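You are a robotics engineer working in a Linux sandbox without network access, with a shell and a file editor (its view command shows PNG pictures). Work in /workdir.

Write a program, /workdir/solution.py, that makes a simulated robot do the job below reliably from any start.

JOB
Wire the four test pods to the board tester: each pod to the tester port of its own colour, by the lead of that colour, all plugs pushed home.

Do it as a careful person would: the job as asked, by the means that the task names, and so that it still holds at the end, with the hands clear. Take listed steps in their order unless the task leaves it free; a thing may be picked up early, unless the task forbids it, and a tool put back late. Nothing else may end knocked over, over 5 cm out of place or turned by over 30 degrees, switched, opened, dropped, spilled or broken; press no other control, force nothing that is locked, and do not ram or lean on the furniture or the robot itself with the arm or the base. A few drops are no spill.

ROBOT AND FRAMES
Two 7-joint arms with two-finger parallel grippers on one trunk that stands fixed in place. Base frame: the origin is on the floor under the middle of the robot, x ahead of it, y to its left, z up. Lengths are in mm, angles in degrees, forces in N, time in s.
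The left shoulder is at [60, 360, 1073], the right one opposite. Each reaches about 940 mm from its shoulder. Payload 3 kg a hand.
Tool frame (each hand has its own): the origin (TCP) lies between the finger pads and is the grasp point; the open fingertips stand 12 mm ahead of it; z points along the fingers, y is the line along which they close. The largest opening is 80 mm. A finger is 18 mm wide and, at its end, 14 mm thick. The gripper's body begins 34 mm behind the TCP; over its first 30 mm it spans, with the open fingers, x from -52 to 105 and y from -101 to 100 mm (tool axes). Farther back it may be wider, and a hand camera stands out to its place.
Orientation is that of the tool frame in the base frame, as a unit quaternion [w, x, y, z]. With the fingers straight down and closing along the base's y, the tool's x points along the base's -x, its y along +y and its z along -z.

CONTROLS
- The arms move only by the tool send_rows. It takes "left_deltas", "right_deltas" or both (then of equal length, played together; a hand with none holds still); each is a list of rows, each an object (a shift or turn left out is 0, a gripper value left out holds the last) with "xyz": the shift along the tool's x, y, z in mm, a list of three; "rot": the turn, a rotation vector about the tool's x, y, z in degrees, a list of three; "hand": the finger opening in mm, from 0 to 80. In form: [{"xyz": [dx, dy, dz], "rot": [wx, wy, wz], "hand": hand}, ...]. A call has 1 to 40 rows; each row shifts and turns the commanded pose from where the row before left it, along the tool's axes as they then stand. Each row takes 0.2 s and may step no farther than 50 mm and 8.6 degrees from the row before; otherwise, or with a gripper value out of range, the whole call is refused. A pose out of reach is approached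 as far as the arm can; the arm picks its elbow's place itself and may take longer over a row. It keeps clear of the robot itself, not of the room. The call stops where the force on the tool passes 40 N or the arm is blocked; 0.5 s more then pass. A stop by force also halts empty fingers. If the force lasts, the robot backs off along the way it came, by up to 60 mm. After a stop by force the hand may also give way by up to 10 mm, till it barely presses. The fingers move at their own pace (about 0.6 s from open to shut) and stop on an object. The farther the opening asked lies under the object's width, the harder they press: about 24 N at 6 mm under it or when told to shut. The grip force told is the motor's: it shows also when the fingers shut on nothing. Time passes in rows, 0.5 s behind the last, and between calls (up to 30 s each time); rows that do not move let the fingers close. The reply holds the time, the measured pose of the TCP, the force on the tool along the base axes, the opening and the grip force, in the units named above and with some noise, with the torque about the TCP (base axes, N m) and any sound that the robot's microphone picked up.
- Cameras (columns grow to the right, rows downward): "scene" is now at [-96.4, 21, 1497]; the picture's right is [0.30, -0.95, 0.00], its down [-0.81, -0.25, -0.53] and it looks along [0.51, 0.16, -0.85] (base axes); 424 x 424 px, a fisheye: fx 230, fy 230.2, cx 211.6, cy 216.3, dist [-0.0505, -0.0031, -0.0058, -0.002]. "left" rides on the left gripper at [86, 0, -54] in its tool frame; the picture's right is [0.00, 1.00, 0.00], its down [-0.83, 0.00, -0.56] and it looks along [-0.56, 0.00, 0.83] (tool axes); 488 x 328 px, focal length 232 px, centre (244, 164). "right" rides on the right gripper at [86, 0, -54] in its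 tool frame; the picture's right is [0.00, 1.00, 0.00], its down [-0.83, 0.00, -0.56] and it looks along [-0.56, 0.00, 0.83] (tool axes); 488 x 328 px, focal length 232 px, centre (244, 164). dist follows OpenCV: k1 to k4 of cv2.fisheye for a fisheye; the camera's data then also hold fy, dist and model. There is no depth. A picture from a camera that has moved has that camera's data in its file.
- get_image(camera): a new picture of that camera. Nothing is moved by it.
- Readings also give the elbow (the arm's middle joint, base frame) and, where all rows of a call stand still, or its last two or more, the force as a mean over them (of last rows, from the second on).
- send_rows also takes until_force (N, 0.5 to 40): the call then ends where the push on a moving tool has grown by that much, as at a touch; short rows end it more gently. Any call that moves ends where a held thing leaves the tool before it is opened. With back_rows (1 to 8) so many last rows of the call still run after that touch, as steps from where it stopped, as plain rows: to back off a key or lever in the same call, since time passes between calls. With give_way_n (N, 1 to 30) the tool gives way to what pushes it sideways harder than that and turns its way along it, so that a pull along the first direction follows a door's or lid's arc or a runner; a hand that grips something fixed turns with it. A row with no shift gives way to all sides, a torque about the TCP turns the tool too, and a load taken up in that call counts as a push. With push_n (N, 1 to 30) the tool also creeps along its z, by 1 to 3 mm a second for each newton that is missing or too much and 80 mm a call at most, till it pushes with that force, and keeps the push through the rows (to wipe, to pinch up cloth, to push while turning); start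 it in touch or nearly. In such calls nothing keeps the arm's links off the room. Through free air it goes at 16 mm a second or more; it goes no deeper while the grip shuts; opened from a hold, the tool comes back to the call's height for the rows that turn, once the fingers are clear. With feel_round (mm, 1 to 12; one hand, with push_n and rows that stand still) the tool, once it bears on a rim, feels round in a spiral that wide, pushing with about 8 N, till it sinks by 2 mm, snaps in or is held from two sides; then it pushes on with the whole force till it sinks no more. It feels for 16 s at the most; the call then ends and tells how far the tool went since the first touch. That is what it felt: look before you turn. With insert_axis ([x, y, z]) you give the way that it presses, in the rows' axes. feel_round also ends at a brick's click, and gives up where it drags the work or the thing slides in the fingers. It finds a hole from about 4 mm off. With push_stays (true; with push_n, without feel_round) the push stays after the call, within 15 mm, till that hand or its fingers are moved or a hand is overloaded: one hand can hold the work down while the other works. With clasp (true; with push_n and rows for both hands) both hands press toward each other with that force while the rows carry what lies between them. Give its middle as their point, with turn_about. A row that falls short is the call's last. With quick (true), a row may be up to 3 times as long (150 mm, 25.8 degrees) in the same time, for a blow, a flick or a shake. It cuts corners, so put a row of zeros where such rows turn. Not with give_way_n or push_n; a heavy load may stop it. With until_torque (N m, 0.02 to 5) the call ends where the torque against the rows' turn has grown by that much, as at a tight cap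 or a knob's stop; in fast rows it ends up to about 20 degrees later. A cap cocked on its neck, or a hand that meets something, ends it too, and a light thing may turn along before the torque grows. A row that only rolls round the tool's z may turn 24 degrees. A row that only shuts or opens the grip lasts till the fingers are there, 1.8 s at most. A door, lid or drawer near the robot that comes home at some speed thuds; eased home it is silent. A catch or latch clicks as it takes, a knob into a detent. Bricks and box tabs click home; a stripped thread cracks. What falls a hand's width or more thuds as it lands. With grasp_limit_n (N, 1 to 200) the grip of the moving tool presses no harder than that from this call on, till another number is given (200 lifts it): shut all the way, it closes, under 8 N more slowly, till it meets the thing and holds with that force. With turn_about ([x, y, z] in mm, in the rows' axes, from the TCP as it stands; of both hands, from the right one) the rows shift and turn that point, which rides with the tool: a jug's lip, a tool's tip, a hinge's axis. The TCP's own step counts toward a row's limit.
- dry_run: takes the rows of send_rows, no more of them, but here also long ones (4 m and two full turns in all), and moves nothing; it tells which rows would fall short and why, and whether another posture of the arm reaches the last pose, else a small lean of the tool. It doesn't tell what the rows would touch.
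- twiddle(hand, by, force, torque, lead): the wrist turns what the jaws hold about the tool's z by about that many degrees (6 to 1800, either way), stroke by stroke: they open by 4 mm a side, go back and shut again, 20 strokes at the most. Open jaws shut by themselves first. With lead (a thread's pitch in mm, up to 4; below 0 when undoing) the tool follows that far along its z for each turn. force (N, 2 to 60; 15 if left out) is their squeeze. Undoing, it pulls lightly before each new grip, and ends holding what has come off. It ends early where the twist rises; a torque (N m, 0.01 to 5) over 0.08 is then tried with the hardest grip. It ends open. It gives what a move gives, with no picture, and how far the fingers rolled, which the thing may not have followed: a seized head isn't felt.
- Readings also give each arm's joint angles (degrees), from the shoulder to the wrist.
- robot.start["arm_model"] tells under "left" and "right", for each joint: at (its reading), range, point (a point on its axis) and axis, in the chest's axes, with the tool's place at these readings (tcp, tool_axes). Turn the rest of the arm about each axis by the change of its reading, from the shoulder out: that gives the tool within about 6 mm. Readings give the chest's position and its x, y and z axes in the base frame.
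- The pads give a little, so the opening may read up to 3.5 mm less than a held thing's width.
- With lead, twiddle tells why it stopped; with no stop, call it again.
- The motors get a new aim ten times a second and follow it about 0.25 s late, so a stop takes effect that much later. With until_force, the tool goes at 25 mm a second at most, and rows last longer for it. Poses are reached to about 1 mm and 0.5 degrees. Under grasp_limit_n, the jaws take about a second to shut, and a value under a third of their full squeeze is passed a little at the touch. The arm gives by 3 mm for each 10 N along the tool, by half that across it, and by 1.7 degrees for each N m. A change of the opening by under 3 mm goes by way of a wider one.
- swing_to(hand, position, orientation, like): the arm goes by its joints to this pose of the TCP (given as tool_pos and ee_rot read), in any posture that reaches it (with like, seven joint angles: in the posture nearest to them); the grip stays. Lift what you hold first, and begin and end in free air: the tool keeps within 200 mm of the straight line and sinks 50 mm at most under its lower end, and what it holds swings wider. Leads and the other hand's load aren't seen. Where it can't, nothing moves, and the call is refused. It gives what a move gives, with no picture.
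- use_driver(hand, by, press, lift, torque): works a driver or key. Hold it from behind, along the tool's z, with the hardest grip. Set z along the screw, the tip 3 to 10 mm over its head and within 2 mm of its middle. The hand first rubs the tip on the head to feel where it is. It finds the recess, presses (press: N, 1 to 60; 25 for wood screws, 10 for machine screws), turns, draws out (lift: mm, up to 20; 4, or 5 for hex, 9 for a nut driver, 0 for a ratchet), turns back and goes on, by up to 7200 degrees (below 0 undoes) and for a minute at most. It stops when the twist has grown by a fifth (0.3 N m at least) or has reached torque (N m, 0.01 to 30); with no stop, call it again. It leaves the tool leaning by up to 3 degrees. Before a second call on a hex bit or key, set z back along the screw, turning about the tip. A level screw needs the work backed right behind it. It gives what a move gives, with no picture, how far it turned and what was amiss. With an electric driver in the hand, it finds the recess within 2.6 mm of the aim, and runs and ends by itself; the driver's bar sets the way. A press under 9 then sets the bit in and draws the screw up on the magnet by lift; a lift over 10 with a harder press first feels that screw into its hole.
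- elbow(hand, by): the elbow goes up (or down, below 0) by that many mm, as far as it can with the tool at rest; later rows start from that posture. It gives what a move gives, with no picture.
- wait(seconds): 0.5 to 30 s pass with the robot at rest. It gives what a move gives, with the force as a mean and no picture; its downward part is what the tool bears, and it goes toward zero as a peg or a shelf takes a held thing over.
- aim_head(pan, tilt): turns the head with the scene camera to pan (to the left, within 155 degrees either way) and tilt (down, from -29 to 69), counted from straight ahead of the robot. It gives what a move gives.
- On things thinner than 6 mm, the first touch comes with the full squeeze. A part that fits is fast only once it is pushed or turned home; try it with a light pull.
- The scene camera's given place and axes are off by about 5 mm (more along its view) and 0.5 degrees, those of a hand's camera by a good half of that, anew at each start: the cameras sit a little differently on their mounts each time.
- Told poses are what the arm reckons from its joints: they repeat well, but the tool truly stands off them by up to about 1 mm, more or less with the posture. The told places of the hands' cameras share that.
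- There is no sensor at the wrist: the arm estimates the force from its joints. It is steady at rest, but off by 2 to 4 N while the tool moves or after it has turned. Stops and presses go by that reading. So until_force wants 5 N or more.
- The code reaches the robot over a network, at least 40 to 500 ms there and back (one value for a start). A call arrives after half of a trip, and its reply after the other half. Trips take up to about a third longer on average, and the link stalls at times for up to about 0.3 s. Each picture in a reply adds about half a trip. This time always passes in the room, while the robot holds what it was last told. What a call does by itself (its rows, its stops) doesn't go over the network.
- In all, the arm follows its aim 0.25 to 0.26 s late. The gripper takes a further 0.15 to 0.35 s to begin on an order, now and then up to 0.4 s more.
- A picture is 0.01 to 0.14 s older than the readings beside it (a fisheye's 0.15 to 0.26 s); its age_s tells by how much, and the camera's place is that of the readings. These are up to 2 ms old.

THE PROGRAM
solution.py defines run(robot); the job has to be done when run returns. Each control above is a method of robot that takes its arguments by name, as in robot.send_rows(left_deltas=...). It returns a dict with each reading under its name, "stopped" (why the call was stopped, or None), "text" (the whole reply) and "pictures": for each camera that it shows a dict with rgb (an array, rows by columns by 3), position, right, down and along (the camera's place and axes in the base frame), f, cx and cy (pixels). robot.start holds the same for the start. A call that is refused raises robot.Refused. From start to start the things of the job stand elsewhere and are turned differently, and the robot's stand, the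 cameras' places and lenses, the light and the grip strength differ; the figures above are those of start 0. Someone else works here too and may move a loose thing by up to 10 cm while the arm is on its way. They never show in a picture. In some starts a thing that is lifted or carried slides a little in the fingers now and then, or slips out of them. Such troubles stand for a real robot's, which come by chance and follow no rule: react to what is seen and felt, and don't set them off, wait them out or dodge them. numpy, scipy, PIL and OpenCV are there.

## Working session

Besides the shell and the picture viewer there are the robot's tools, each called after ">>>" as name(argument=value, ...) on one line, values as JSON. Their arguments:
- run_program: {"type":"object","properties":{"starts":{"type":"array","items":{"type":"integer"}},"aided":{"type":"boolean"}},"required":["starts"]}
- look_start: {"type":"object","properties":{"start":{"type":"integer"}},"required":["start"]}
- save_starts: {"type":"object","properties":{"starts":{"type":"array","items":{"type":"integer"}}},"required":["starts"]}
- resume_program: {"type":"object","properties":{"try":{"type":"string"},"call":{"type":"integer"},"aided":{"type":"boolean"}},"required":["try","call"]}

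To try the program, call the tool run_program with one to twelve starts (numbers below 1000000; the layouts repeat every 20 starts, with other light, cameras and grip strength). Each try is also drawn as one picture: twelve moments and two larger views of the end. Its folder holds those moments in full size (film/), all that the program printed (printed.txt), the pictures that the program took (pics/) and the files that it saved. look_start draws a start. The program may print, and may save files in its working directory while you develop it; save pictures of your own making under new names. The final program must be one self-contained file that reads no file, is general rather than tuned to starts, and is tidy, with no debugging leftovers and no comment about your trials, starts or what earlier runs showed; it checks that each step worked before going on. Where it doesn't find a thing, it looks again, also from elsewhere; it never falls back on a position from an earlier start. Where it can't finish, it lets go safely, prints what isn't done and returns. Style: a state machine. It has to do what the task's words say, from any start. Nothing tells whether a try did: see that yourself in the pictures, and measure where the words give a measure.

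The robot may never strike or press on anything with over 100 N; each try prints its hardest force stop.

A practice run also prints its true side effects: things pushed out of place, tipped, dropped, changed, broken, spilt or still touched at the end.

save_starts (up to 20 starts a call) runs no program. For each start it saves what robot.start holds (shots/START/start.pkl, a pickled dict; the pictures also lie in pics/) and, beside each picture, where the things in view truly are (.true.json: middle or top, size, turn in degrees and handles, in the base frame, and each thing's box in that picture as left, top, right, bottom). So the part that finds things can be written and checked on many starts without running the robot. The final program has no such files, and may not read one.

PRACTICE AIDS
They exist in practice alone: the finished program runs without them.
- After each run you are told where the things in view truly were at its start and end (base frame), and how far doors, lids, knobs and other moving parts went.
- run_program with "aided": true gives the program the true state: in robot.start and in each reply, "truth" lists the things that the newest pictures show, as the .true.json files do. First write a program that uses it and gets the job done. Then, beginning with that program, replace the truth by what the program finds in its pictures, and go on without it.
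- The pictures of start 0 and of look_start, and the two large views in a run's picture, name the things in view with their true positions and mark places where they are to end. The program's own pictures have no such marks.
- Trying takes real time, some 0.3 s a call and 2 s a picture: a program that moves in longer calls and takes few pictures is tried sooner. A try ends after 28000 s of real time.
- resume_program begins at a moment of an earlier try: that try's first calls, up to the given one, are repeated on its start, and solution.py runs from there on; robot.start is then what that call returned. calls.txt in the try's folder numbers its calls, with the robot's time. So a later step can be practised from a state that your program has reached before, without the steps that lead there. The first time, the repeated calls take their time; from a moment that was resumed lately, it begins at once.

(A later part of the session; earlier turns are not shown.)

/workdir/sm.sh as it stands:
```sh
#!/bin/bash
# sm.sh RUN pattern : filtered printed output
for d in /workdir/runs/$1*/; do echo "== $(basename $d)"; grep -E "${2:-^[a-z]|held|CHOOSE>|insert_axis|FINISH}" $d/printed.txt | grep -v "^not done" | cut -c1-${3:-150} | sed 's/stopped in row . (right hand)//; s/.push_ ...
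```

>>> run_program(starts=[17,0,6], aided=true)

```text
start 17: the program ran to its end; ended at 396 s after 248 calls; force stops 0; side effects: none; picture: runs/016_start17/film.png
truly, at the start (base frame, mm): white lead middle [434.0, 25.0, 763.0]; white plug middle [314.0, 146.0, 765.0], turned -135.0 degrees; white plug middle [554.0, -96.0, 765.0], turned -135.0 degrees; red lead middle [515.0, 14.0, 763.0]; red plug middle [640.0, -101.0, 765.0], turned -133.0 degrees; yellow lead middle [531.0, 60.0, 763.0]; yellow plug middle [652.0, -60.0, 765.0], turned -135.0 degrees; blue lead middle [538.0, 109.0, 763.0]; blue plug middle [658.0, -13.0, 765.0], turned -135.0 degrees; hand brush middle [686.0, 304.0, 799.0], turned 143.0 degrees; scorched mouse shell middle [905.0, -14.0, 774.0], turned 107.0 degrees
truly, at the end (base frame, mm): white lead middle [671.0, 81.0, 872.0]; white plug middle [605.0, 123.0, 803.0], turned -45.0 degrees; white plug middle [722.0, -7.0, 797.0], turned 136.0 degrees; red lead middle [522.0, 219.0, 879.0]; red plug middle [582.0, 145.0, 803.0], turned 134.0 degrees; yellow lead middle [565.0, 182.0, 837.0]; yellow plug middle [629.0, 100.0, 803.0], turned 137.0 degrees; blue lead middle [644.0, 114.0, 874.0]; blue plug middle [560.0, 169.0, 803.0], turned -45.0 degrees; blue plug middle [681.0, 34.0, 797.0], turned 136.0 degrees; scorched mouse shell middle [905.0, -14.0, 774.0], turned 107.0 degrees; hand brush middle [686.0, 304.0, 799.0], turned 143.0 degrees
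sank
INSERT>RELEASE #195 p55 t315  [35.0, 50.0, 22.0, 95.0, -109.0, 16.0, 102.0]
RELEASE>CHOOSE #198 p55 t320  
CHOOSE>APPROACH #204 p58 t327 white 4 [-206.4, -181.0, 5.5] [-90.0, 1.0, 3.0] 
   loose {'white': [[135.0, -182.0]]}
   watch p59 [0.77, 0.77] [-205.8, -180.9, 5.1] [-91.0, 1.0, 6.0] err[0.6, -0.6, 0.4] tilt 90
APPROACH>GRIP #207 p59 t333  
   grip {'lean': 50.0, 'roll': 0, 'reverse': False}
   #209 ['until_force'] at [-200.8, -180.5, 15.7] off [-0.6, 0.5, -0.5] F [1.0, 0.0, 1.0] w 25.4  
   held p60 [0.48] tcp in plug [-3.7, 0.9, 10.7] lean 48.8 w 16.4 err[0.2, -1.3, -0.6] tilt 91
GRIP>CARRY #211 p60 t337  
   held p61 [0.47] tcp in plug [-3.6, 0.9, 10.4] lean 48.9 w 16.4 err[-0.3, -0.9, -0.3] tilt 1
   aside 0.41
CARRY>INSERT #214 p61 t346  
   held p62 [0.54] tcp in plug [-3.7, 1.0, 10.2] lean 48.9 w 16.4 err[-0.3, -1.1, -0.2] tilt 1
   #217 ['until_force'] at [17.3, -1.6, 52.4] off [-0.4, -1.1, 1.1] F [-0.0, -1.0, 3.0] w 16.4  
   #218 ['push_n', 'feel_round', 'insert_axis'] at [17.2, -2.5, 45.2] off  F [-0.0, -1.0, 1.0] w 16.4 snap stopped in row 2 (right hand): sank
INSERT>RELEASE #218 p62 t353  [11.0, 54.0, 28.0, 92.0, -123.0, 6.0, 97.0]
RELEASE>CHOOSE #221 p62 t358  
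CHOOSE>APPROACH #227 p65 t365 white 7 [138.5, -177.5, 5.0] [14.0, -1.0, -0.0] 
   loose {}
   watch p66 [0.79, 0.81] [138.6, -176.9, 5.7] [14.0, -4.0, -0.0] err[-1.6, -0.8, 0.9] tilt 90
APPROACH>GRIP #230 p66 t369  
   grip {'lean': 30, 'roll': 0, 'reverse': False}
   #232 ['until_force'] at [138.3, -175.2, 18.3] off [0.8, 0.1, -0.7] F [0.0, 0.0, -0.0] w 25.4  
GRIP>STAGE #233 p66 t374  
STAGE>TILT #234 p66 t374 white 7 [138.6, -176.9, 5.5] [14.0, 0.0, 0.0] 
   held p67 [0.56] tcp in plug [-6.7, 1.1, 11.1] lean 49.5 w 16.4 err[-0.9, -1.1, -0.2] tilt 92
TILT>CARRY #238 p67 t378  [10.0, 66.0, 38.0, 72.0, -47.0, 106.0, -3.0]
   held p68 [0.54] tcp in plug [-6.6, 1.0, 10.8] lean 49.2 w 16.4 err[-0.1, -1.5, 0.6] tilt 2
   aside 0.59
CARRY>INSERT #241 p68 t385  
   held p69 [0.58] tcp in plug [-6.6, 1.1, 10.6] lean 49.2 w 16.4 err[-0.0, -1.3, 0.2] tilt 1
   #244 ['until_force'] at [191.3, -10.9, 49.5] off [-0.4, -0.3, 2.1] F [-1.0, -2.0, 4.0] w 16.4  
   #245 ['push_n', 'feel_round', 'insert_axis'] at [191.3, -11.9, 42.1] off  F [-0.0, -1.0, 2.0] w 16.4 snap stopped in row 2 (right hand): sank
INSERT>RELEASE #245 p69 t391  [-3.0, 60.0, 25.0, 89.0, -89.0, -5.0, 49.0]
RELEASE>CHOOSE #248 p69 t395  
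CHOOSE>CHECK #248 p69 t395  
CHECK>FINISH #248 p69 t395  
FINISH>DONE #248 p69 t395

start 0: the program ran to its end; ended at 357 s after 237 calls; force stops 0; side effects: none; picture: runs/016_start0/film.png
truly, at the start (base frame, mm): white lead middle [390.0, 85.0, 763.0]; white plug middle [508.0, -38.0, 765.0], turned -136.0 degrees; red lead middle [434.0, 125.0, 763.0]; red plug middle [326.0, 257.0, 765.0], turned -141.0 degrees; red plug middle [541.0, -8.0, 765.0], turned -141.0 degrees; yellow lead middle [573.0, 58.0, 763.0]; yellow plug middle [445.0, 171.0, 766.0], turned -132.0 degrees; yellow plug middle [701.0, -55.0, 765.0], turned -132.0 degrees; blue lead middle [482.0, 147.0, 763.0]; blue plug middle [368.0, 274.0, 765.0], turned -138.0 degrees; blue plug middle [592.0, 17.0, 765.0], turned -143.0 degrees; hand brush middle [650.0, 340.0, 799.0], turned 143.0 degrees
truly, at the end (base frame, mm): white lead middle [632.0, 110.0, 865.0]; white plug middle [570.0, 158.0, 803.0], turned -45.0 degrees; white plug middle [686.0, 29.0, 796.0], turned 135.0 degrees; red lead middle [484.0, 247.0, 849.0]; red plug middle [418.0, 298.0, 797.0], turned -45.0 degrees; red plug middle [547.0, 181.0, 803.0], turned 134.0 degrees; yellow lead middle [546.0, 208.0, 875.0]; yellow plug middle [459.0, 257.0, 797.0], turned -46.0 degrees; yellow plug middle [594.0, 136.0, 804.0], turned 136.0 degrees; blue lead middle [591.0, 158.0, 872.0]; blue plug middle [524.0, 204.0, 803.0], turned -46.0 degrees; blue plug middle [646.0, 70.0, 797.0], turned 135.0 degrees; scorched mouse shell middle [870.0, 21.0, 774.0], turned 107.0 degrees; hand brush middle [650.0, 340.0, 799.0], turned 143.0 degrees
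ASE #184 p51 t279  [84.0, 54.0, -32.0, 100.0, -42.0, -11.0, 73.0]
RELEASE>CHOOSE #187 p51 t284  
CHOOSE>APPROACH #193 p54 t290 white 4 [-230.4, -167.6, 5.3] [-91.0, -0.0, 2.0] 
   loose {'white': [[111.0, -173.0]]}
   watch p55 [0.75, 0.75] [-230.2, -167.7, 5.6] [-91.0, -2.0, 2.0] err[-0.6, -0.6, 1.4] tilt 90
APPROACH>GRIP #196 p55 t296  
   grip {'lean': 50.0, 'roll': 0, 'reverse': False}
   #198 ['until_force'] at [-224.5, -168.4, 15.9] off [0.7, 0.1, -1.1] F [2.0, -0.0, 0.0] w 25.3  
   held p56 [0.55] tcp in plug [-5.5, 0.7, 10.5] lean 51.8 w 16.3 err[-1.2, -0.7, 0.0] tilt 90
GRIP>CARRY #200 p56 t301  
   held p57 [0.46] tcp in plug [-5.7, 0.8, 10.5] lean 52.2 w 16.3 err[-0.7, -0.8, 0.4] tilt 3
   aside -0.13
CARRY>INSERT #203 p57 t309  
   held p58 [0.48] tcp in plug [-5.8, 0.7, 10.3] lean 52.0 w 16.3 err[-0.4, -0.2, 0.3] tilt 3
   #206 ['until_force'] at [16.6, -1.8, 61.2] off [0.2, -1.5, 10.3] F [1.0, 1.0, -1.0] w 16.3  stopped in row 3 TOUCH
   #207 ['push_n', 'feel_round', 'insert_axis'] at [16.6, -2.7, 47.0] off  F [1.0, 2.0, 0.0] w 16.3 snap stopped in row 2 (right hand): sank
INSERT>RELEASE #207 p58 t316  [51.0, 48.0, -12.0, 107.0, -31.0, -17.0, 34.0]
RELEASE>CHOOSE #210 p58 t320  
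CHOOSE>APPROACH #216 p61 t327 white 7 [116.8, -171.1, 4.6] [2.0, -1.0, 1.0] 
   loose {}
   watch p62 [0.86, 0.86] [116.9, -170.5, 4.8] [3.0, -4.0, 1.0] err[-1.7, 0.1, 0.6] tilt 90
APPROACH>GRIP #219 p62 t331  
   grip {'lean': 30, 'roll': 0, 'reverse': False}
   #221 ['until_force'] at [117.1, -168.2, 18.8] off [0.5, 0.4, -0.1] F [1.0, 0.0, 1.0] w 25.3  
GRIP>STAGE #222 p62 t335  
STAGE>TILT #223 p62 t335 white 7 [116.9, -170.5, 5.5] [3.0, 0.0, 0.0] 
   held p63 [0.55] tcp in plug [-7.7, 0.6, 11.2] lean 50.6 w 16.6 err[-0.5, -0.2, 0.8] tilt 90
TILT>CARRY #227 p63 t340  [23.0, 62.0, 23.0, 70.0, -23.0, 103.0, 2.0]
   held p64 [0.57] tcp in plug [-7.6, 0.7, 11.4] lean 50.5 w 16.6 err[-0.3, -0.2, 0.4] tilt 1
   aside 0.11
CARRY>INSERT #230 p64 t347  
   held p65 [0.59] tcp in plug [-7.7, 0.7, 11.5] lean 50.3 w 16.6 err[-0.2, -0.3, 0.7] tilt 1
   #233 ['until_force'] at [190.9, -12.1, 50.9] off [0.5, -0.0, 1.4] F [-0.0, -3.0, 1.0] w 16.6  
   #234 ['push_n', 'feel_round', 'insert_axis'] at [190.4, -13.3, 42.9] off  F [-0.0, 0.0, -0.0] w 16.6 snap stopped in row 2 (right hand): sank
INSERT>RELEASE #234 p65 t352  [14.0, 51.0, 12.0, 105.0, -31.0, -15.0, 7.0]
RELEASE>CHOOSE #237 p65 t357  
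CHOOSE>CHECK #237 p65 t357  
CHECK>FINISH #237 p65 t357  
FINISH>DONE #237 p65 t357

start 6: the program ran to its end; ended at 381 s after 237 calls; force stops 0; side effects: none; picture: runs/016_start6/film.png
truly, at the start (base frame, mm): white lead middle [421.0, -35.0, 763.0]; white plug middle [298.0, 83.0, 765.0], turned -134.0 degrees; white plug middle [544.0, -153.0, 765.0], turned -134.0 degrees; red lead middle [430.0, 28.0, 763.0]; red plug middle [304.0, 144.0, 765.0], turned -133.0 degrees; red plug middle [555.0, -87.0, 765.0], turned -133.0 degrees; yellow lead middle [511.0, 2.0, 763.0]; yellow plug middle [637.0, -113.0, 765.0], turned -132.0 degrees; blue lead middle [472.0, 101.0, 763.0]; blue plug middle [591.0, -21.0, 765.0], turned -136.0 degrees; hand brush middle [650.0, 269.0, 799.0], turned 143.0 degrees; reject bin middle [884.0, 431.0, 800.0], turned 132.0 degrees; scorched mouse shell middle [870.0, -50.0, 774.0], turned 107.0 degrees
truly, at the end (base frame, mm): white lead middle [637.0, 46.0, 866.0]; white plug middle [570.0, 88.0, 803.0], turned -45.0 degrees; white plug middle [686.0, -42.0, 797.0], turned 135.0 degrees; red lead middle [495.0, 204.0, 865.0]; red plug middle [546.0, 112.0, 804.0], turned 135.0 degrees; yellow lead middle [546.0, 150.0, 865.0]; yellow plug middle [594.0, 64.0, 804.0], turned 136.0 degrees; blue lead middle [609.0, 87.0, 870.0]; blue plug middle [525.0, 134.0, 803.0], turned -45.0 degrees; blue plug middle [645.0, -1.0, 797.0], turned 135.0 degrees; scorched mouse shell middle [870.0, -50.0, 774.0], turned 107.0 degrees; hand brush middle [650.0, 269.0, 799.0], turned 143.0 degrees
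): sank
INSERT>RELEASE #184 p51 t299  [12.0, 56.0, 48.0, 108.0, -124.0, 33.0, 101.0]
RELEASE>CHOOSE #187 p51 t304  
CHOOSE>APPROACH #193 p54 t311 white 4 [-173.7, -186.6, 5.0] [-88.0, -1.0, 2.0] 
   loose {'white': [[168.0, -179.0]]}
   watch p55 [0.81, 0.83] [-174.3, -186.9, 6.2] [-89.0, -1.0, 2.0] err[1.3, 0.8, 0.8] tilt 90
APPROACH>GRIP #196 p55 t317  
   grip {'lean': 50.0, 'roll': 0, 'reverse': False}
   #198 ['until_force'] at [-169.6, -186.8, 15.5] off [0.3, -0.2, -0.8] F [-1.0, -1.0, 1.0] w 25.0  
   held p56 [0.48] tcp in plug [-4.5, -0.3, 9.6] lean 51.0 w 16.4 err[0.9, 1.2, -0.6] tilt 90
GRIP>CARRY #200 p56 t322  
   held p57 [0.53] tcp in plug [-4.6, -0.1, 9.6] lean 50.9 w 16.4 err[1.1, -0.6, 1.0] tilt 2
   aside -0.07
CARRY>INSERT #203 p57 t330  
   held p58 [0.59] tcp in plug [-4.5, -0.1, 9.7] lean 50.5 w 16.4 err[1.6, -0.6, 0.7] tilt 2
   #206 ['until_force'] at [15.7, -0.3, 52.6] off [-0.4, 0.7, 1.2] F [-0.0, -0.0, 2.0] w 16.4  
   #207 ['push_n', 'feel_round', 'insert_axis'] at [15.9, -0.8, 45.6] off  F [-2.0, -1.0, 3.0] w 16.4 snap stopped in row 2 (right hand): sank
INSERT>RELEASE #207 p58 t337  [-1.0, 52.0, 39.0, 104.0, -127.0, 13.0, 94.0]
RELEASE>CHOOSE #210 p58 t342  
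CHOOSE>APPROACH #216 p61 t349 white 7 [168.5, -171.3, 4.8] [24.0, -0.0, 1.0] 
   loose {}
   watch p62 [0.83, 0.84] [168.4, -171.1, 5.0] [24.0, -5.0, -1.0] err[0.6, -1.1, -0.4] tilt 90
APPROACH>GRIP #219 p62 t353  
   grip {'lean': 30, 'roll': 0, 'reverse': False}
   #221 ['until_force'] at [168.1, -169.4, 19.4] off [-0.1, -0.2, -0.4] F [1.0, -0.0, 1.0] w 25.4  
GRIP>STAGE #222 p62 t358  
STAGE>TILT #223 p62 t358 white 7 [168.4, -171.1, 5.5] [24.0, 0.0, 0.0] 
   held p63 [0.51] tcp in plug [-6.0, -0.2, 11.0] lean 49.8 w 16.4 err[0.3, 0.4, -0.2] tilt 90
TILT>CARRY #227 p63 t362  [2.0, 58.0, 40.0, 90.0, -53.0, 99.0, -7.0]
   held p64 [0.56] tcp in plug [-5.9, -0.1, 10.9] lean 49.5 w 16.4 err[1.1, -0.1, 0.3] tilt 0
   aside -0.02
CARRY>INSERT #230 p64 t370  
   held p65 [0.65] tcp in plug [-6.2, -0.2, 10.8] lean 49.5 w 16.4 err[1.2, 0.1, 0.1] tilt 0
   #233 ['until_force'] at [189.4, -10.8, 48.3] off [-0.1, -0.1, 0.9] F [0.0, -1.0, 4.0] w 16.4  
   #234 ['push_n', 'feel_round', 'insert_axis'] at [190.0, -11.2, 41.1] off  F [0.0, 1.0, 1.0] w 16.4 snap stopped in row 2 (right hand): sank
INSERT>RELEASE #234 p65 t376  [-23.0, 64.0, 46.0, 99.0, -113.0, 7.0, 56.0]
RELEASE>CHOOSE #237 p65 t381  
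CHOOSE>CHECK #237 p65 t381  
CHECK>FINISH #237 p65 t381  
FINISH>DONE #237 p65 t381
```

```bash
cd /workdir
mkdir -p bak && cp -r src bak/src_016; ./sm.sh 016 '^[a-z]|grip \{|insert_axis|INSERT>|held' 200 | awk '/^==/{print;next} /grip \{/{gsub(/[{},\x27]/,"");g=$3" "$5;next} /held/{h[n++]=$0;next} /feel_round/{split(h[0],a," ");split(h[n-1],b," "); sub(/.*p[0-9]+ /,"",h[n-1]); print (g==""?"0 0":g),"| tilt0",a[length(a)],"|",h[n-1], ($0~/snap/?"snap":"NO"); n=0;g="";next} /^[a-z]/{print}'
```

```text
== 016_start0
30 10 | tilt0 90 | [0.53]  [-5.1, 0.7, 11.9] lean 50.9 w 16.1 err[-0.5, -0.1, 0.7] tilt 2 snap
30 -10 | tilt0 90 | [0.5]  [-7.4, 0.6, 10.2] lean 50.5 w 16.6 err[-0.7, -0.3, 0.4] tilt 0 snap
30 -10 | tilt0 90 | [0.67]  [-7.3, 0.6, 12.9] lean 50.3 w 16.1 err[-0.4, 0.0, -0.4] tilt 4 snap
30 10 | tilt0 90 | [0.54]  [-7.9, 0.5, 11.4] lean 50.3 w 16.6 err[-1.0, -0.0, 0.2] tilt 1 snap
50.0 0 | tilt0 90 | [0.59]  [-7.0, 0.4, 12.0] lean 55.3 w 16.6 err[-0.2, -0.1, -1.2] tilt 6 snap
30 0 | tilt0 90 | [0.66]  [-6.0, 0.5, 12.1] lean 50.7 w 16.1 err[-0.2, -0.5, -0.1] tilt 1 snap
50.0 0 | tilt0 90 | [0.48]  [-5.8, 0.7, 10.3] lean 52.0 w 16.3 err[-0.4, -0.2, 0.3] tilt 3 snap
30 0 | tilt0 90 | [0.59]  [-7.7, 0.7, 11.5] lean 50.3 w 16.6 err[-0.2, -0.3, 0.7] tilt 1 snap
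== 016_start17
30 -10 | tilt0 91 | [0.65]  [-6.2, 0.9, 12.1] lean 50.7 w 16.4 err[-0.5, -0.7, -0.3] tilt 1 snap
30 10 | tilt0 90 | [0.54]  [-9.6, 0.9, 12.1] lean 50.0 w 16.4 err[-0.6, -1.2, -1.0] tilt 1 snap
50.0 0 | tilt0 91 | [0.58]  [-7.1, 1.0, 10.5] lean 58.5 w 16.4 err[-0.5, -1.0, 0.2] tilt 10 snap
30 0 | tilt0 103 | [0.53]  [-5.9, 1.0, 11.4] lean 49.2 w 16.4 err[0.2, -0.5, -2.6] tilt 13 snap
50.0 0 | tilt0 91 | [0.62]  [-7.3, 1.0, 12.0] lean 54.6 w 16.4 err[-0.6, -1.3, -0.7] tilt 6 snap
30 0 | tilt0 90 | [0.75]  [-7.2, 0.8, 13.1] lean 50.6 w 16.4 err[-0.7, -1.2, -0.7] tilt 1 snap
50.0 0 | tilt0 91 | [0.54]  [-3.7, 1.0, 10.2] lean 48.9 w 16.4 err[-0.3, -1.1, -0.2] tilt 1 snap
30 0 | tilt0 92 | [0.58]  [-6.6, 1.1, 10.6] lean 49.2 w 16.4 err[-0.0, -1.3, 0.2] tilt 1 snap
== 016_start6
30 -10 | tilt0 90 | [0.7]  [-7.7, -0.3, 11.6] lean 49.8 w 16.4 err[1.3, -0.0, -0.2] tilt 0 snap
30 10 | tilt0 90 | [0.65]  [-7.9, -0.3, 11.8] lean 50.1 w 16.4 err[0.8, -0.4, -0.3] tilt 1 snap
30 10 | tilt0 90 | [0.64]  [-6.8, -0.2, 12.3] lean 50.2 w 16.0 err[1.5, -0.5, -0.2] tilt 1 snap
30 0 | tilt0 90 | [0.55]  [-5.6, -0.2, 11.4] lean 49.6 w 16.4 err[1.4, 0.1, -0.1] tilt 0 snap
50.0 0 | tilt0 91 | [0.67]  [-7.6, -0.1, 9.6] lean 57.8 w 16.4 err[0.6, -0.5, 0.6] tilt 10 snap
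30 0 | tilt0 91 | [0.71]  [-5.7, -0.3, 12.5] lean 49.7 w 16.0 err[1.1, 0.3, 0.3] tilt 2 snap
50.0 0 | tilt0 90 | [0.59]  [-4.5, -0.1, 9.7] lean 50.5 w 16.4 err[1.6, -0.6, 0.7] tilt 2 snap
30 0 | tilt0 90 | [0.65]  [-6.2, -0.2, 10.8] lean 49.5 w 16.4 err[1.2, 0.1, 0.1] tilt 0 snap
```

View /workdir/runs/016_start6/film.png

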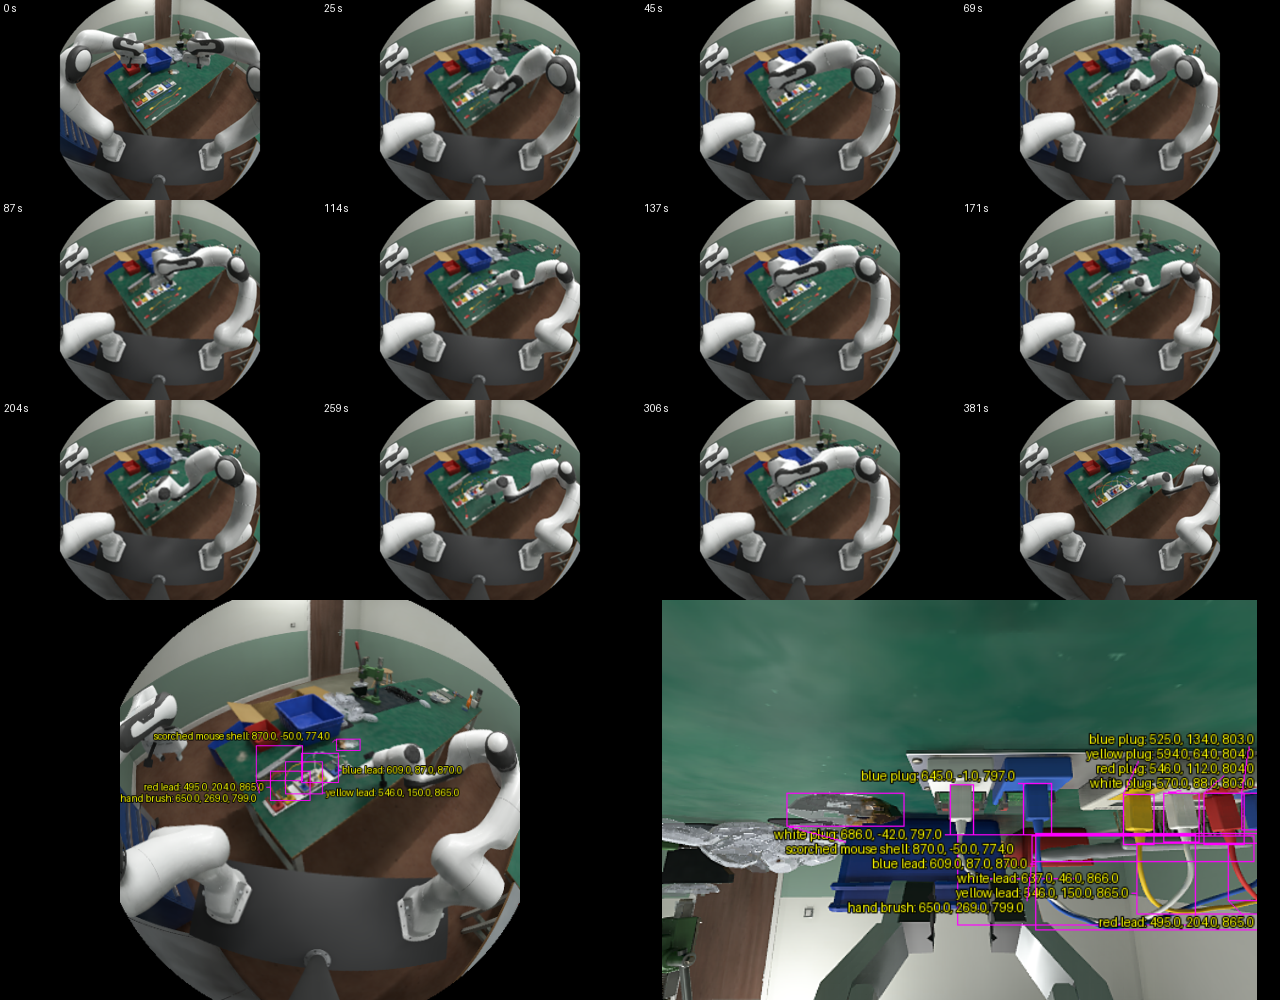

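```bash
cd /workdir && wc -l src/*.py hooks.py && cat build.sh ed.py sm.sh
```

```text
  129 src/a_geom.py
  120 src/b_rig.py
  217 src/c_plug.py
  121 src/d_bench.py
  123 src/e_arm.py
   96 src/f_grips.py
  306 src/g_job.py
   61 hooks.py
 1173 total
#!/bin/bash
cd /workdir; cat src/[a-z]_*.py > solution.py
[ "$1" = final ] || cat hooks.py >> solution.py
python3 -c "import solution" && wc -l solution.py
def sub(f,a,b,cnt=1):
    s=open(f).read(); assert a in s,(f,a); open(f,'w').write(s.replace(a,b,cnt))
def between(f,a,b,new):
    s=open(f).read(); i=s.index(a); j=s.index(b,i+1) if b else len(s); open(f,'w').write(s[:i]+new+s[j:])
A,B,C,D,E,F,G=('src/'+n+'.py' for n in ('a_geom','b_rig','c_plug','d_bench','e_arm','f_grips','g_job'))
#!/bin/bash
# sm.sh RUN pattern : filtered printed output
for d in /workdir/runs/$1*/; do echo "== $(basename $d)"; grep -E "${2:-^[a-z]|held|CHOOSE>|insert_axis|FINISH}" $d/printed.txt | grep -v "^not done" | cut -c1-${3:-150} | sed 's/stopped in row . (right hand)//; s/.push_n., .insert_axis.//; s/tcp in plug//'; done
```

```bash
cd /workdir && cat src/g_job.py
```

```text
# ---------------------------------------------------------------- the job

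class State(enum.Enum):
    SURVEY = enum.auto()
    CHOOSE = enum.auto()
    APPROACH = enum.auto()
    GRIP = enum.auto()
    STAGE = enum.auto()
    TILT = enum.auto()
    CARRY = enum.auto()
    INSERT = enum.auto()
    RELEASE = enum.auto()
    RECOVER = enum.auto()
    CHECK = enum.auto()
    FINISH = enum.auto()
    DONE = enum.auto()


@dataclass
class Task:
    """The plug in work: where it lies and, once gripped, how it sits in the tool's frame."""
    colour: str
    socket: int
    plug: Pose
    grip: dict = None
    held: Pose = None
    aside: float = 0.0
    views: list = field(default_factory=list)


X, Y = np.eye(3)[:2]
LEFT_PARK = np.array([330.0, 560.0, 1130.0])
LOOKOUTS = ((400, 100, 1180), (370, -100, 1180), (500, 0, 1230), (420, 250, 1200), (500, -250, 1200))
# Views of the rig: the camera's place in the rig's frame, its side's heading and the fingers' lean.
RIG_VIEWS = (((160, -110, 205), -Y, 10), ((0, -110, 205), -Y, 10), ((-160, -110, 205), -Y, 10),
             ((-120, -40, 225), -X, 25), ((20, -40, 225), -X, 25), ((0, -190, 150), -Y, -25),
             ((-20, -40, 225), X, 25), ((120, -40, 225), X, 25))
NEARBY = (5.0, 5.0, 2.0, 6.0, 6.0, 15.0)
IN_HAND = (5.0, 2.0, 1.0, 1.5, 2.0, 3.0)
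SAFE_HEIGHT = 120.0
MOST_SETBACKS = 25


class Job:
    def __init__(self, robot):
        self.robot, self.arm = robot, Arm(robot)
        self.rig = self.colours = self.plan = self.task = None
        self.seated, self.loose = set(), {}
        self.setbacks = 0

    def step(self, state):
        try:
            return getattr(self, state.name.lower())()
        except (Setback, self.robot.Refused) as setback:
            print(f"{state.name.lower()}: {setback}")
            self.setbacks += 1
            return State.RECOVER

    # ---- helpers

    @property
    def bench(self):
        return self.rig.p[2]

    def sockets(self, colour):
        return [socket for socket, name in enumerate(self.colours) if name == colour]

    def open_sockets(self, colour):
        return [socket for socket in self.sockets(colour) if socket not in self.seated]

    def anchor(self):
        """Where the other end of the lead in work is plugged in, or None."""
        done = self.seated.intersection(self.sockets(self.task.colour))
        return self.rig.to_world(SOCKETS[done.pop()]) if done else None

    def room(self):
        return Room(self.rig, self.seated, [plug for plugs in self.loose.values() for plug in plugs])

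    def view_from(self, place, heading, lean):
        return self.arm.look_from(self.rig.to_world(place), self.rig.R @ leaning(heading, lean))

    def rise(self, height=SAFE_HEIGHT):
        aim = self.arm.aim
        if aim.p[2] < self.bench + height - 1:
            self.arm.move(Pose(at_height(aim.p, self.bench + height), aim.R))

    def watch(self, shifts=(0.0,)):
        """Looks at the lying plug from where the hand is and updates its pose."""
        task, view = self.task, self.arm.look()
        plug, score = refit([view], task.plug, task.colour, NEARBY, shifts)
        if score < 0.35:
            raise Setback(f"the {task.colour} plug is not where it was")
        both, agreed = refit(task.views[-1:] + [view], plug, task.colour, (5.0, 5.0, 4.0, 8.0, 10.0, 15.0))
        task.plug = both if agreed > 0.8 * score else plug
        task.views.append(view)

    def descend(self, tool):
        """Brings the open fingers down round the plug."""
        if self.arm.aim.p[2] > tool.p[2] + 16:
            self.arm.move(tool.shifted(16.0 * UP))
        if self.arm.touch(tool, 10.0) and self.arm.pose.p[2] > tool.p[2] + 2.5:
            raise Setback("the fingers met something above the plug")

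    def close_on_plug(self):
        self.arm.grip(0.0)
        if abs(self.arm.opening - PLUG_WIDTH) > 1.5:
            found = self.arm.opening
            self.arm.grip(CAGE)
            raise Setback(f"the fingers closed to {found:.1f} mm, which is no plug")
        self.task.held = squared(self.arm.pose.inverse() @ self.task.plug)

    def check_grip(self):
        """Looks at the plug between the fingers and updates how it sits there."""
        task, view = self.task, self.arm.look()
        plug, score = refit([view], view.tool @ task.held, task.colour, IN_HAND, (0.0, -4.0, 4.0, 8.0))
        if score < 0.25 or abs(self.arm.opening - PLUG_WIDTH) > 1.5:
            raise Setback(f"the {task.colour} plug has slipped")
        task.held = squared(view.tool.inverse() @ plug)
        return view

    def sight(self, view):
        """Notes how far along the row the socket shows beside its reckoned place."""
        place = self.rig.to_world(SOCKETS[self.task.socket])
        slot = find_slot(view, place, self.rig.R, 4.0)
        self.task.aside = 0.0 if slot is None else (view.on_plane(slot, place[2]) - place) @ self.rig.R[:, 0]

    def home_pose(self):
        """The tool's pose with the held plug pushed home."""
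        seat = seated_pose(self.rig, self.task.socket).shifted(self.task.aside * self.rig.R[:, 0])
        return seat @ self.task.held.inverse()

    # ---- states

    def survey(self):
        left = tool_pose(self.robot.start, "left")
        self.robot.send_rows(left_deltas=[{"xyz": ((LEFT_PARK - left.p) @ left.R / 10).tolist()}] * 10)
        for place in LOOKOUTS:
            self.rig = find_rig(self.arm.look_from(np.array(place, float), leaning(-X, 5.0)))
            if self.rig is None:
                continue
            views = [self.view_from(*view) for view in RIG_VIEWS]
            self.rig, mount, counts, spread = calibrate(views, self.rig)
            self.colours, gains = read_colours(views, self.rig)
            if counts.min() >= 2 and spread < 0.4 and self.colours:
                self.arm.mount, self.arm.gains = mount, gains
                return State.CHOOSE
        print("the tester and its pods were not found")
        return State.FINISH

    def choose(self):
        if len(self.seated) == len(SOCKETS):
            return State.CHECK
        side = 1 if self.rig.to_local(self.arm.aim.p)[0] > 0 else -1
        views = [self.view_from((x * side, -150, 240), -Y, 14) for x in (170, 0, -170)]
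        self.plan = Plan(views, self.rig, 5.0)
        self.loose = {colour: find_plugs(views, self.plan, colour, self.bench, len(self.open_sockets(colour)))
                      for colour in COLOURS}
        begun = [colour for colour in COLOURS if len(self.open_sockets(colour)) == len(self.loose[colour]) == 1]
        whole = [colour for colour in COLOURS if len(self.loose[colour]) == 2]
        if begun:
            colour, index = begun[0], 0
        elif whole:
            colour = min(whole, key=self.turn_of)
            self.loose[colour].sort(key=lambda plug: self.rig.to_local(plug.p)[0])
            stretch = [np.linalg.norm(plug.to_world(TAIL_END) - self.rig.to_world(SOCKETS[socket]))
                       for plug, socket in zip(self.loose[colour][::-1], self.sockets(colour))]
            index = int(np.argmin(stretch))
        else:
            raise Setback("no loose plug was found")
        self.task = Task(colour, self.open_sockets(colour)[index], self.loose[colour].pop(index))
        return State.APPROACH

    def turn_of(self, colour):
        """Leads that lie on top go first, then those next to the rig."""
        plugs = self.loose[colour]
        buried = self.plan.buried(colour, plugs)
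        return 40.0 * buried * (buried > 1.5) - np.mean([self.rig.to_local(plug.p)[1] for plug in plugs])

    def find_grip(self):
        """A grip from above on the lying plug for which the hand has room and reach."""
        plug, room = self.task.plug, self.room()
        grips = [{"lean": PICK_LEAN, "roll": 0, "reverse": False}] if self.anchor() is None else []
        grips += [{"lean": lean, "roll": roll, "reverse": reverse} for reverse, lean, roll
                  in itertools.product((False, True), (30, 15, 0, -15), (0, 10, -10, 18, -18))]
        for grip in grips:
            tool = grip_on(plug, self.bench, **grip)
            if room.admits(tool, CAGE) and self.arm.reaches(tool.shifted(45.0 * UP), tool):
                return grip
        raise Setback(f"the hand has no room at the {self.task.colour} plug")

    def find_place(self, grip):
        """A place where the plug can be laid with this grip and be taken with the leaning one."""
        task, room = self.task, self.room()
        for place in staging_places(task.plug, task.colour, self.plan, self.anchor()):
            goal, leant = grip_on(place, self.bench, **grip), grip_on(place, self.bench, PICK_LEAN)
            if (room.clearance(Box(place, BODY).skin(6.0)) > 8.0 and room.admits(leant, CAGE, 5.0)
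                    and room.admits(goal, CAGE) and self.arm.reaches(goal.shifted(22.0 * UP), goal, leant)):
                return place
        raise Setback(f"there is no free place for the {task.colour} plug")

    def approach(self):
        task = self.task
        task.grip = self.find_grip()
        tool = grip_on(task.plug, self.bench, **task.grip)
        self.arm.move(tool.shifted(SAFE_HEIGHT * UP), tool.shifted(25.0 * UP), opening=CAGE)
        self.watch((0.0, -4.0, 4.0))
        return State.GRIP

    def grip(self):
        task = self.task
        self.descend(grip_on(task.plug, self.bench, **task.grip))
        self.close_on_plug()
        if task.grip["lean"] < PICK_LEAN:
            return State.STAGE
        self.check_grip()
        return State.CARRY

    def stage(self):
        task, arm = self.task, self.arm
        task.grip["roll"] = 0
        task.plug = self.find_place(task.grip)
        goal = grip_on(task.plug, self.bench, **task.grip)
        if max(arm.aim.gap(goal)) > 3.0:
            arm.move(arm.aim.shifted(22.0 * UP), goal.shifted(22.0 * UP), goal.shifted(8.0 * UP), step=25.0)
            arm.touch(goal, 8.0)
        if task.grip["reverse"]:
            return State.RECOVER
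        return State.TILT

    def tilt(self):
        task, arm = self.task, self.arm
        arm.grip(0.0, force=2.0)
        leans = np.linspace(task.grip["lean"], PICK_LEAN, 2 + int((PICK_LEAN - task.grip["lean"]) / 6))[1:]
        arm.move(*(grip_on(task.plug, self.bench, lean) for lean in leans))
        self.close_on_plug()
        self.check_grip()
        return State.CARRY

    def carry(self):
        arm, front = self.arm, -self.rig.R[:, 1]
        lifted = Pose(at_height(arm.aim.p, self.bench + 85.0), arm.aim.R)
        gate = self.home_pose().shifted(50.0 * front + 60.0 * UP)
        arm.move(lifted, gate, step=30.0)
        self.sight(self.check_grip())
        hover = self.home_pose().shifted(14.0 * UP)
        arm.move(hover.shifted(35.0 * front + 4.0 * UP), hover, step=15.0)
        return State.INSERT

    def insert(self):
        arm = self.arm
        self.check_grip()
        home = self.home_pose()
        arm.move(home.shifted(12.0 * UP))
        arm.touch(home.shifted(5.0 * UP), 7.0)
        arm.send([{}] * 2, None, push_n=22.0, feel_round=4.0, insert_axis=(-UP @ arm.aim.R).tolist())
        arm.aim = arm.pose
        if "snap" not in arm.reply.get("heard", ""):
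            raise Setback(f"the {self.task.colour} plug has not snapped in")
        return State.RELEASE

    def release(self):
        arm = self.arm
        arm.grip(SNUG)
        self.seated.add(self.task.socket)
        self.task = None
        back = arm.aim.shifted(-30.0 * self.rig.R[:, 1] + 3.0 * UP)
        arm.move(back, step=10.0)
        arm.move(back.shifted(-70.0 * self.rig.R[:, 1] + 60.0 * UP))
        return State.CHOOSE

    def recover(self):
        task, arm = self.task, self.arm
        self.task = None
        if self.setbacks > 5:
            return State.FINISH
        if task and task.held and abs(arm.opening - PLUG_WIDTH) < 1.5:
            self.task = task
            local = self.rig.to_local(arm.aim.p)
            if local[1] > -40:
                arm.move(arm.aim.shifted(15.0 * UP), arm.aim.shifted(30.0 * UP - 60.0 * self.rig.R[:, 1]), step=15.0)
            if local[2] > 30:
                grip = {"lean": PICK_LEAN}
                goal = grip_on(self.find_place(grip), self.bench, **grip)
                arm.move(Pose(at_height(goal.p, self.bench + 85.0), goal.R), goal.shifted(14.0 * UP), step=30.0)
                arm.touch(goal.shifted(2.0 * UP), 8.0)
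            self.task = None
        arm.grip(CAGE)
        self.rise()
        return State.CHOOSE

    def check(self):
        return State.FINISH

    def finish(self):
        for socket in range(len(SOCKETS)):
            if socket not in self.seated:
                print(f"not done: socket {socket + 1} from the left has no plug")
        return State.DONE


def run(robot):
    job, state = Job(robot), State.SURVEY
    while state is not State.DONE:
        state = job.step(state)
```

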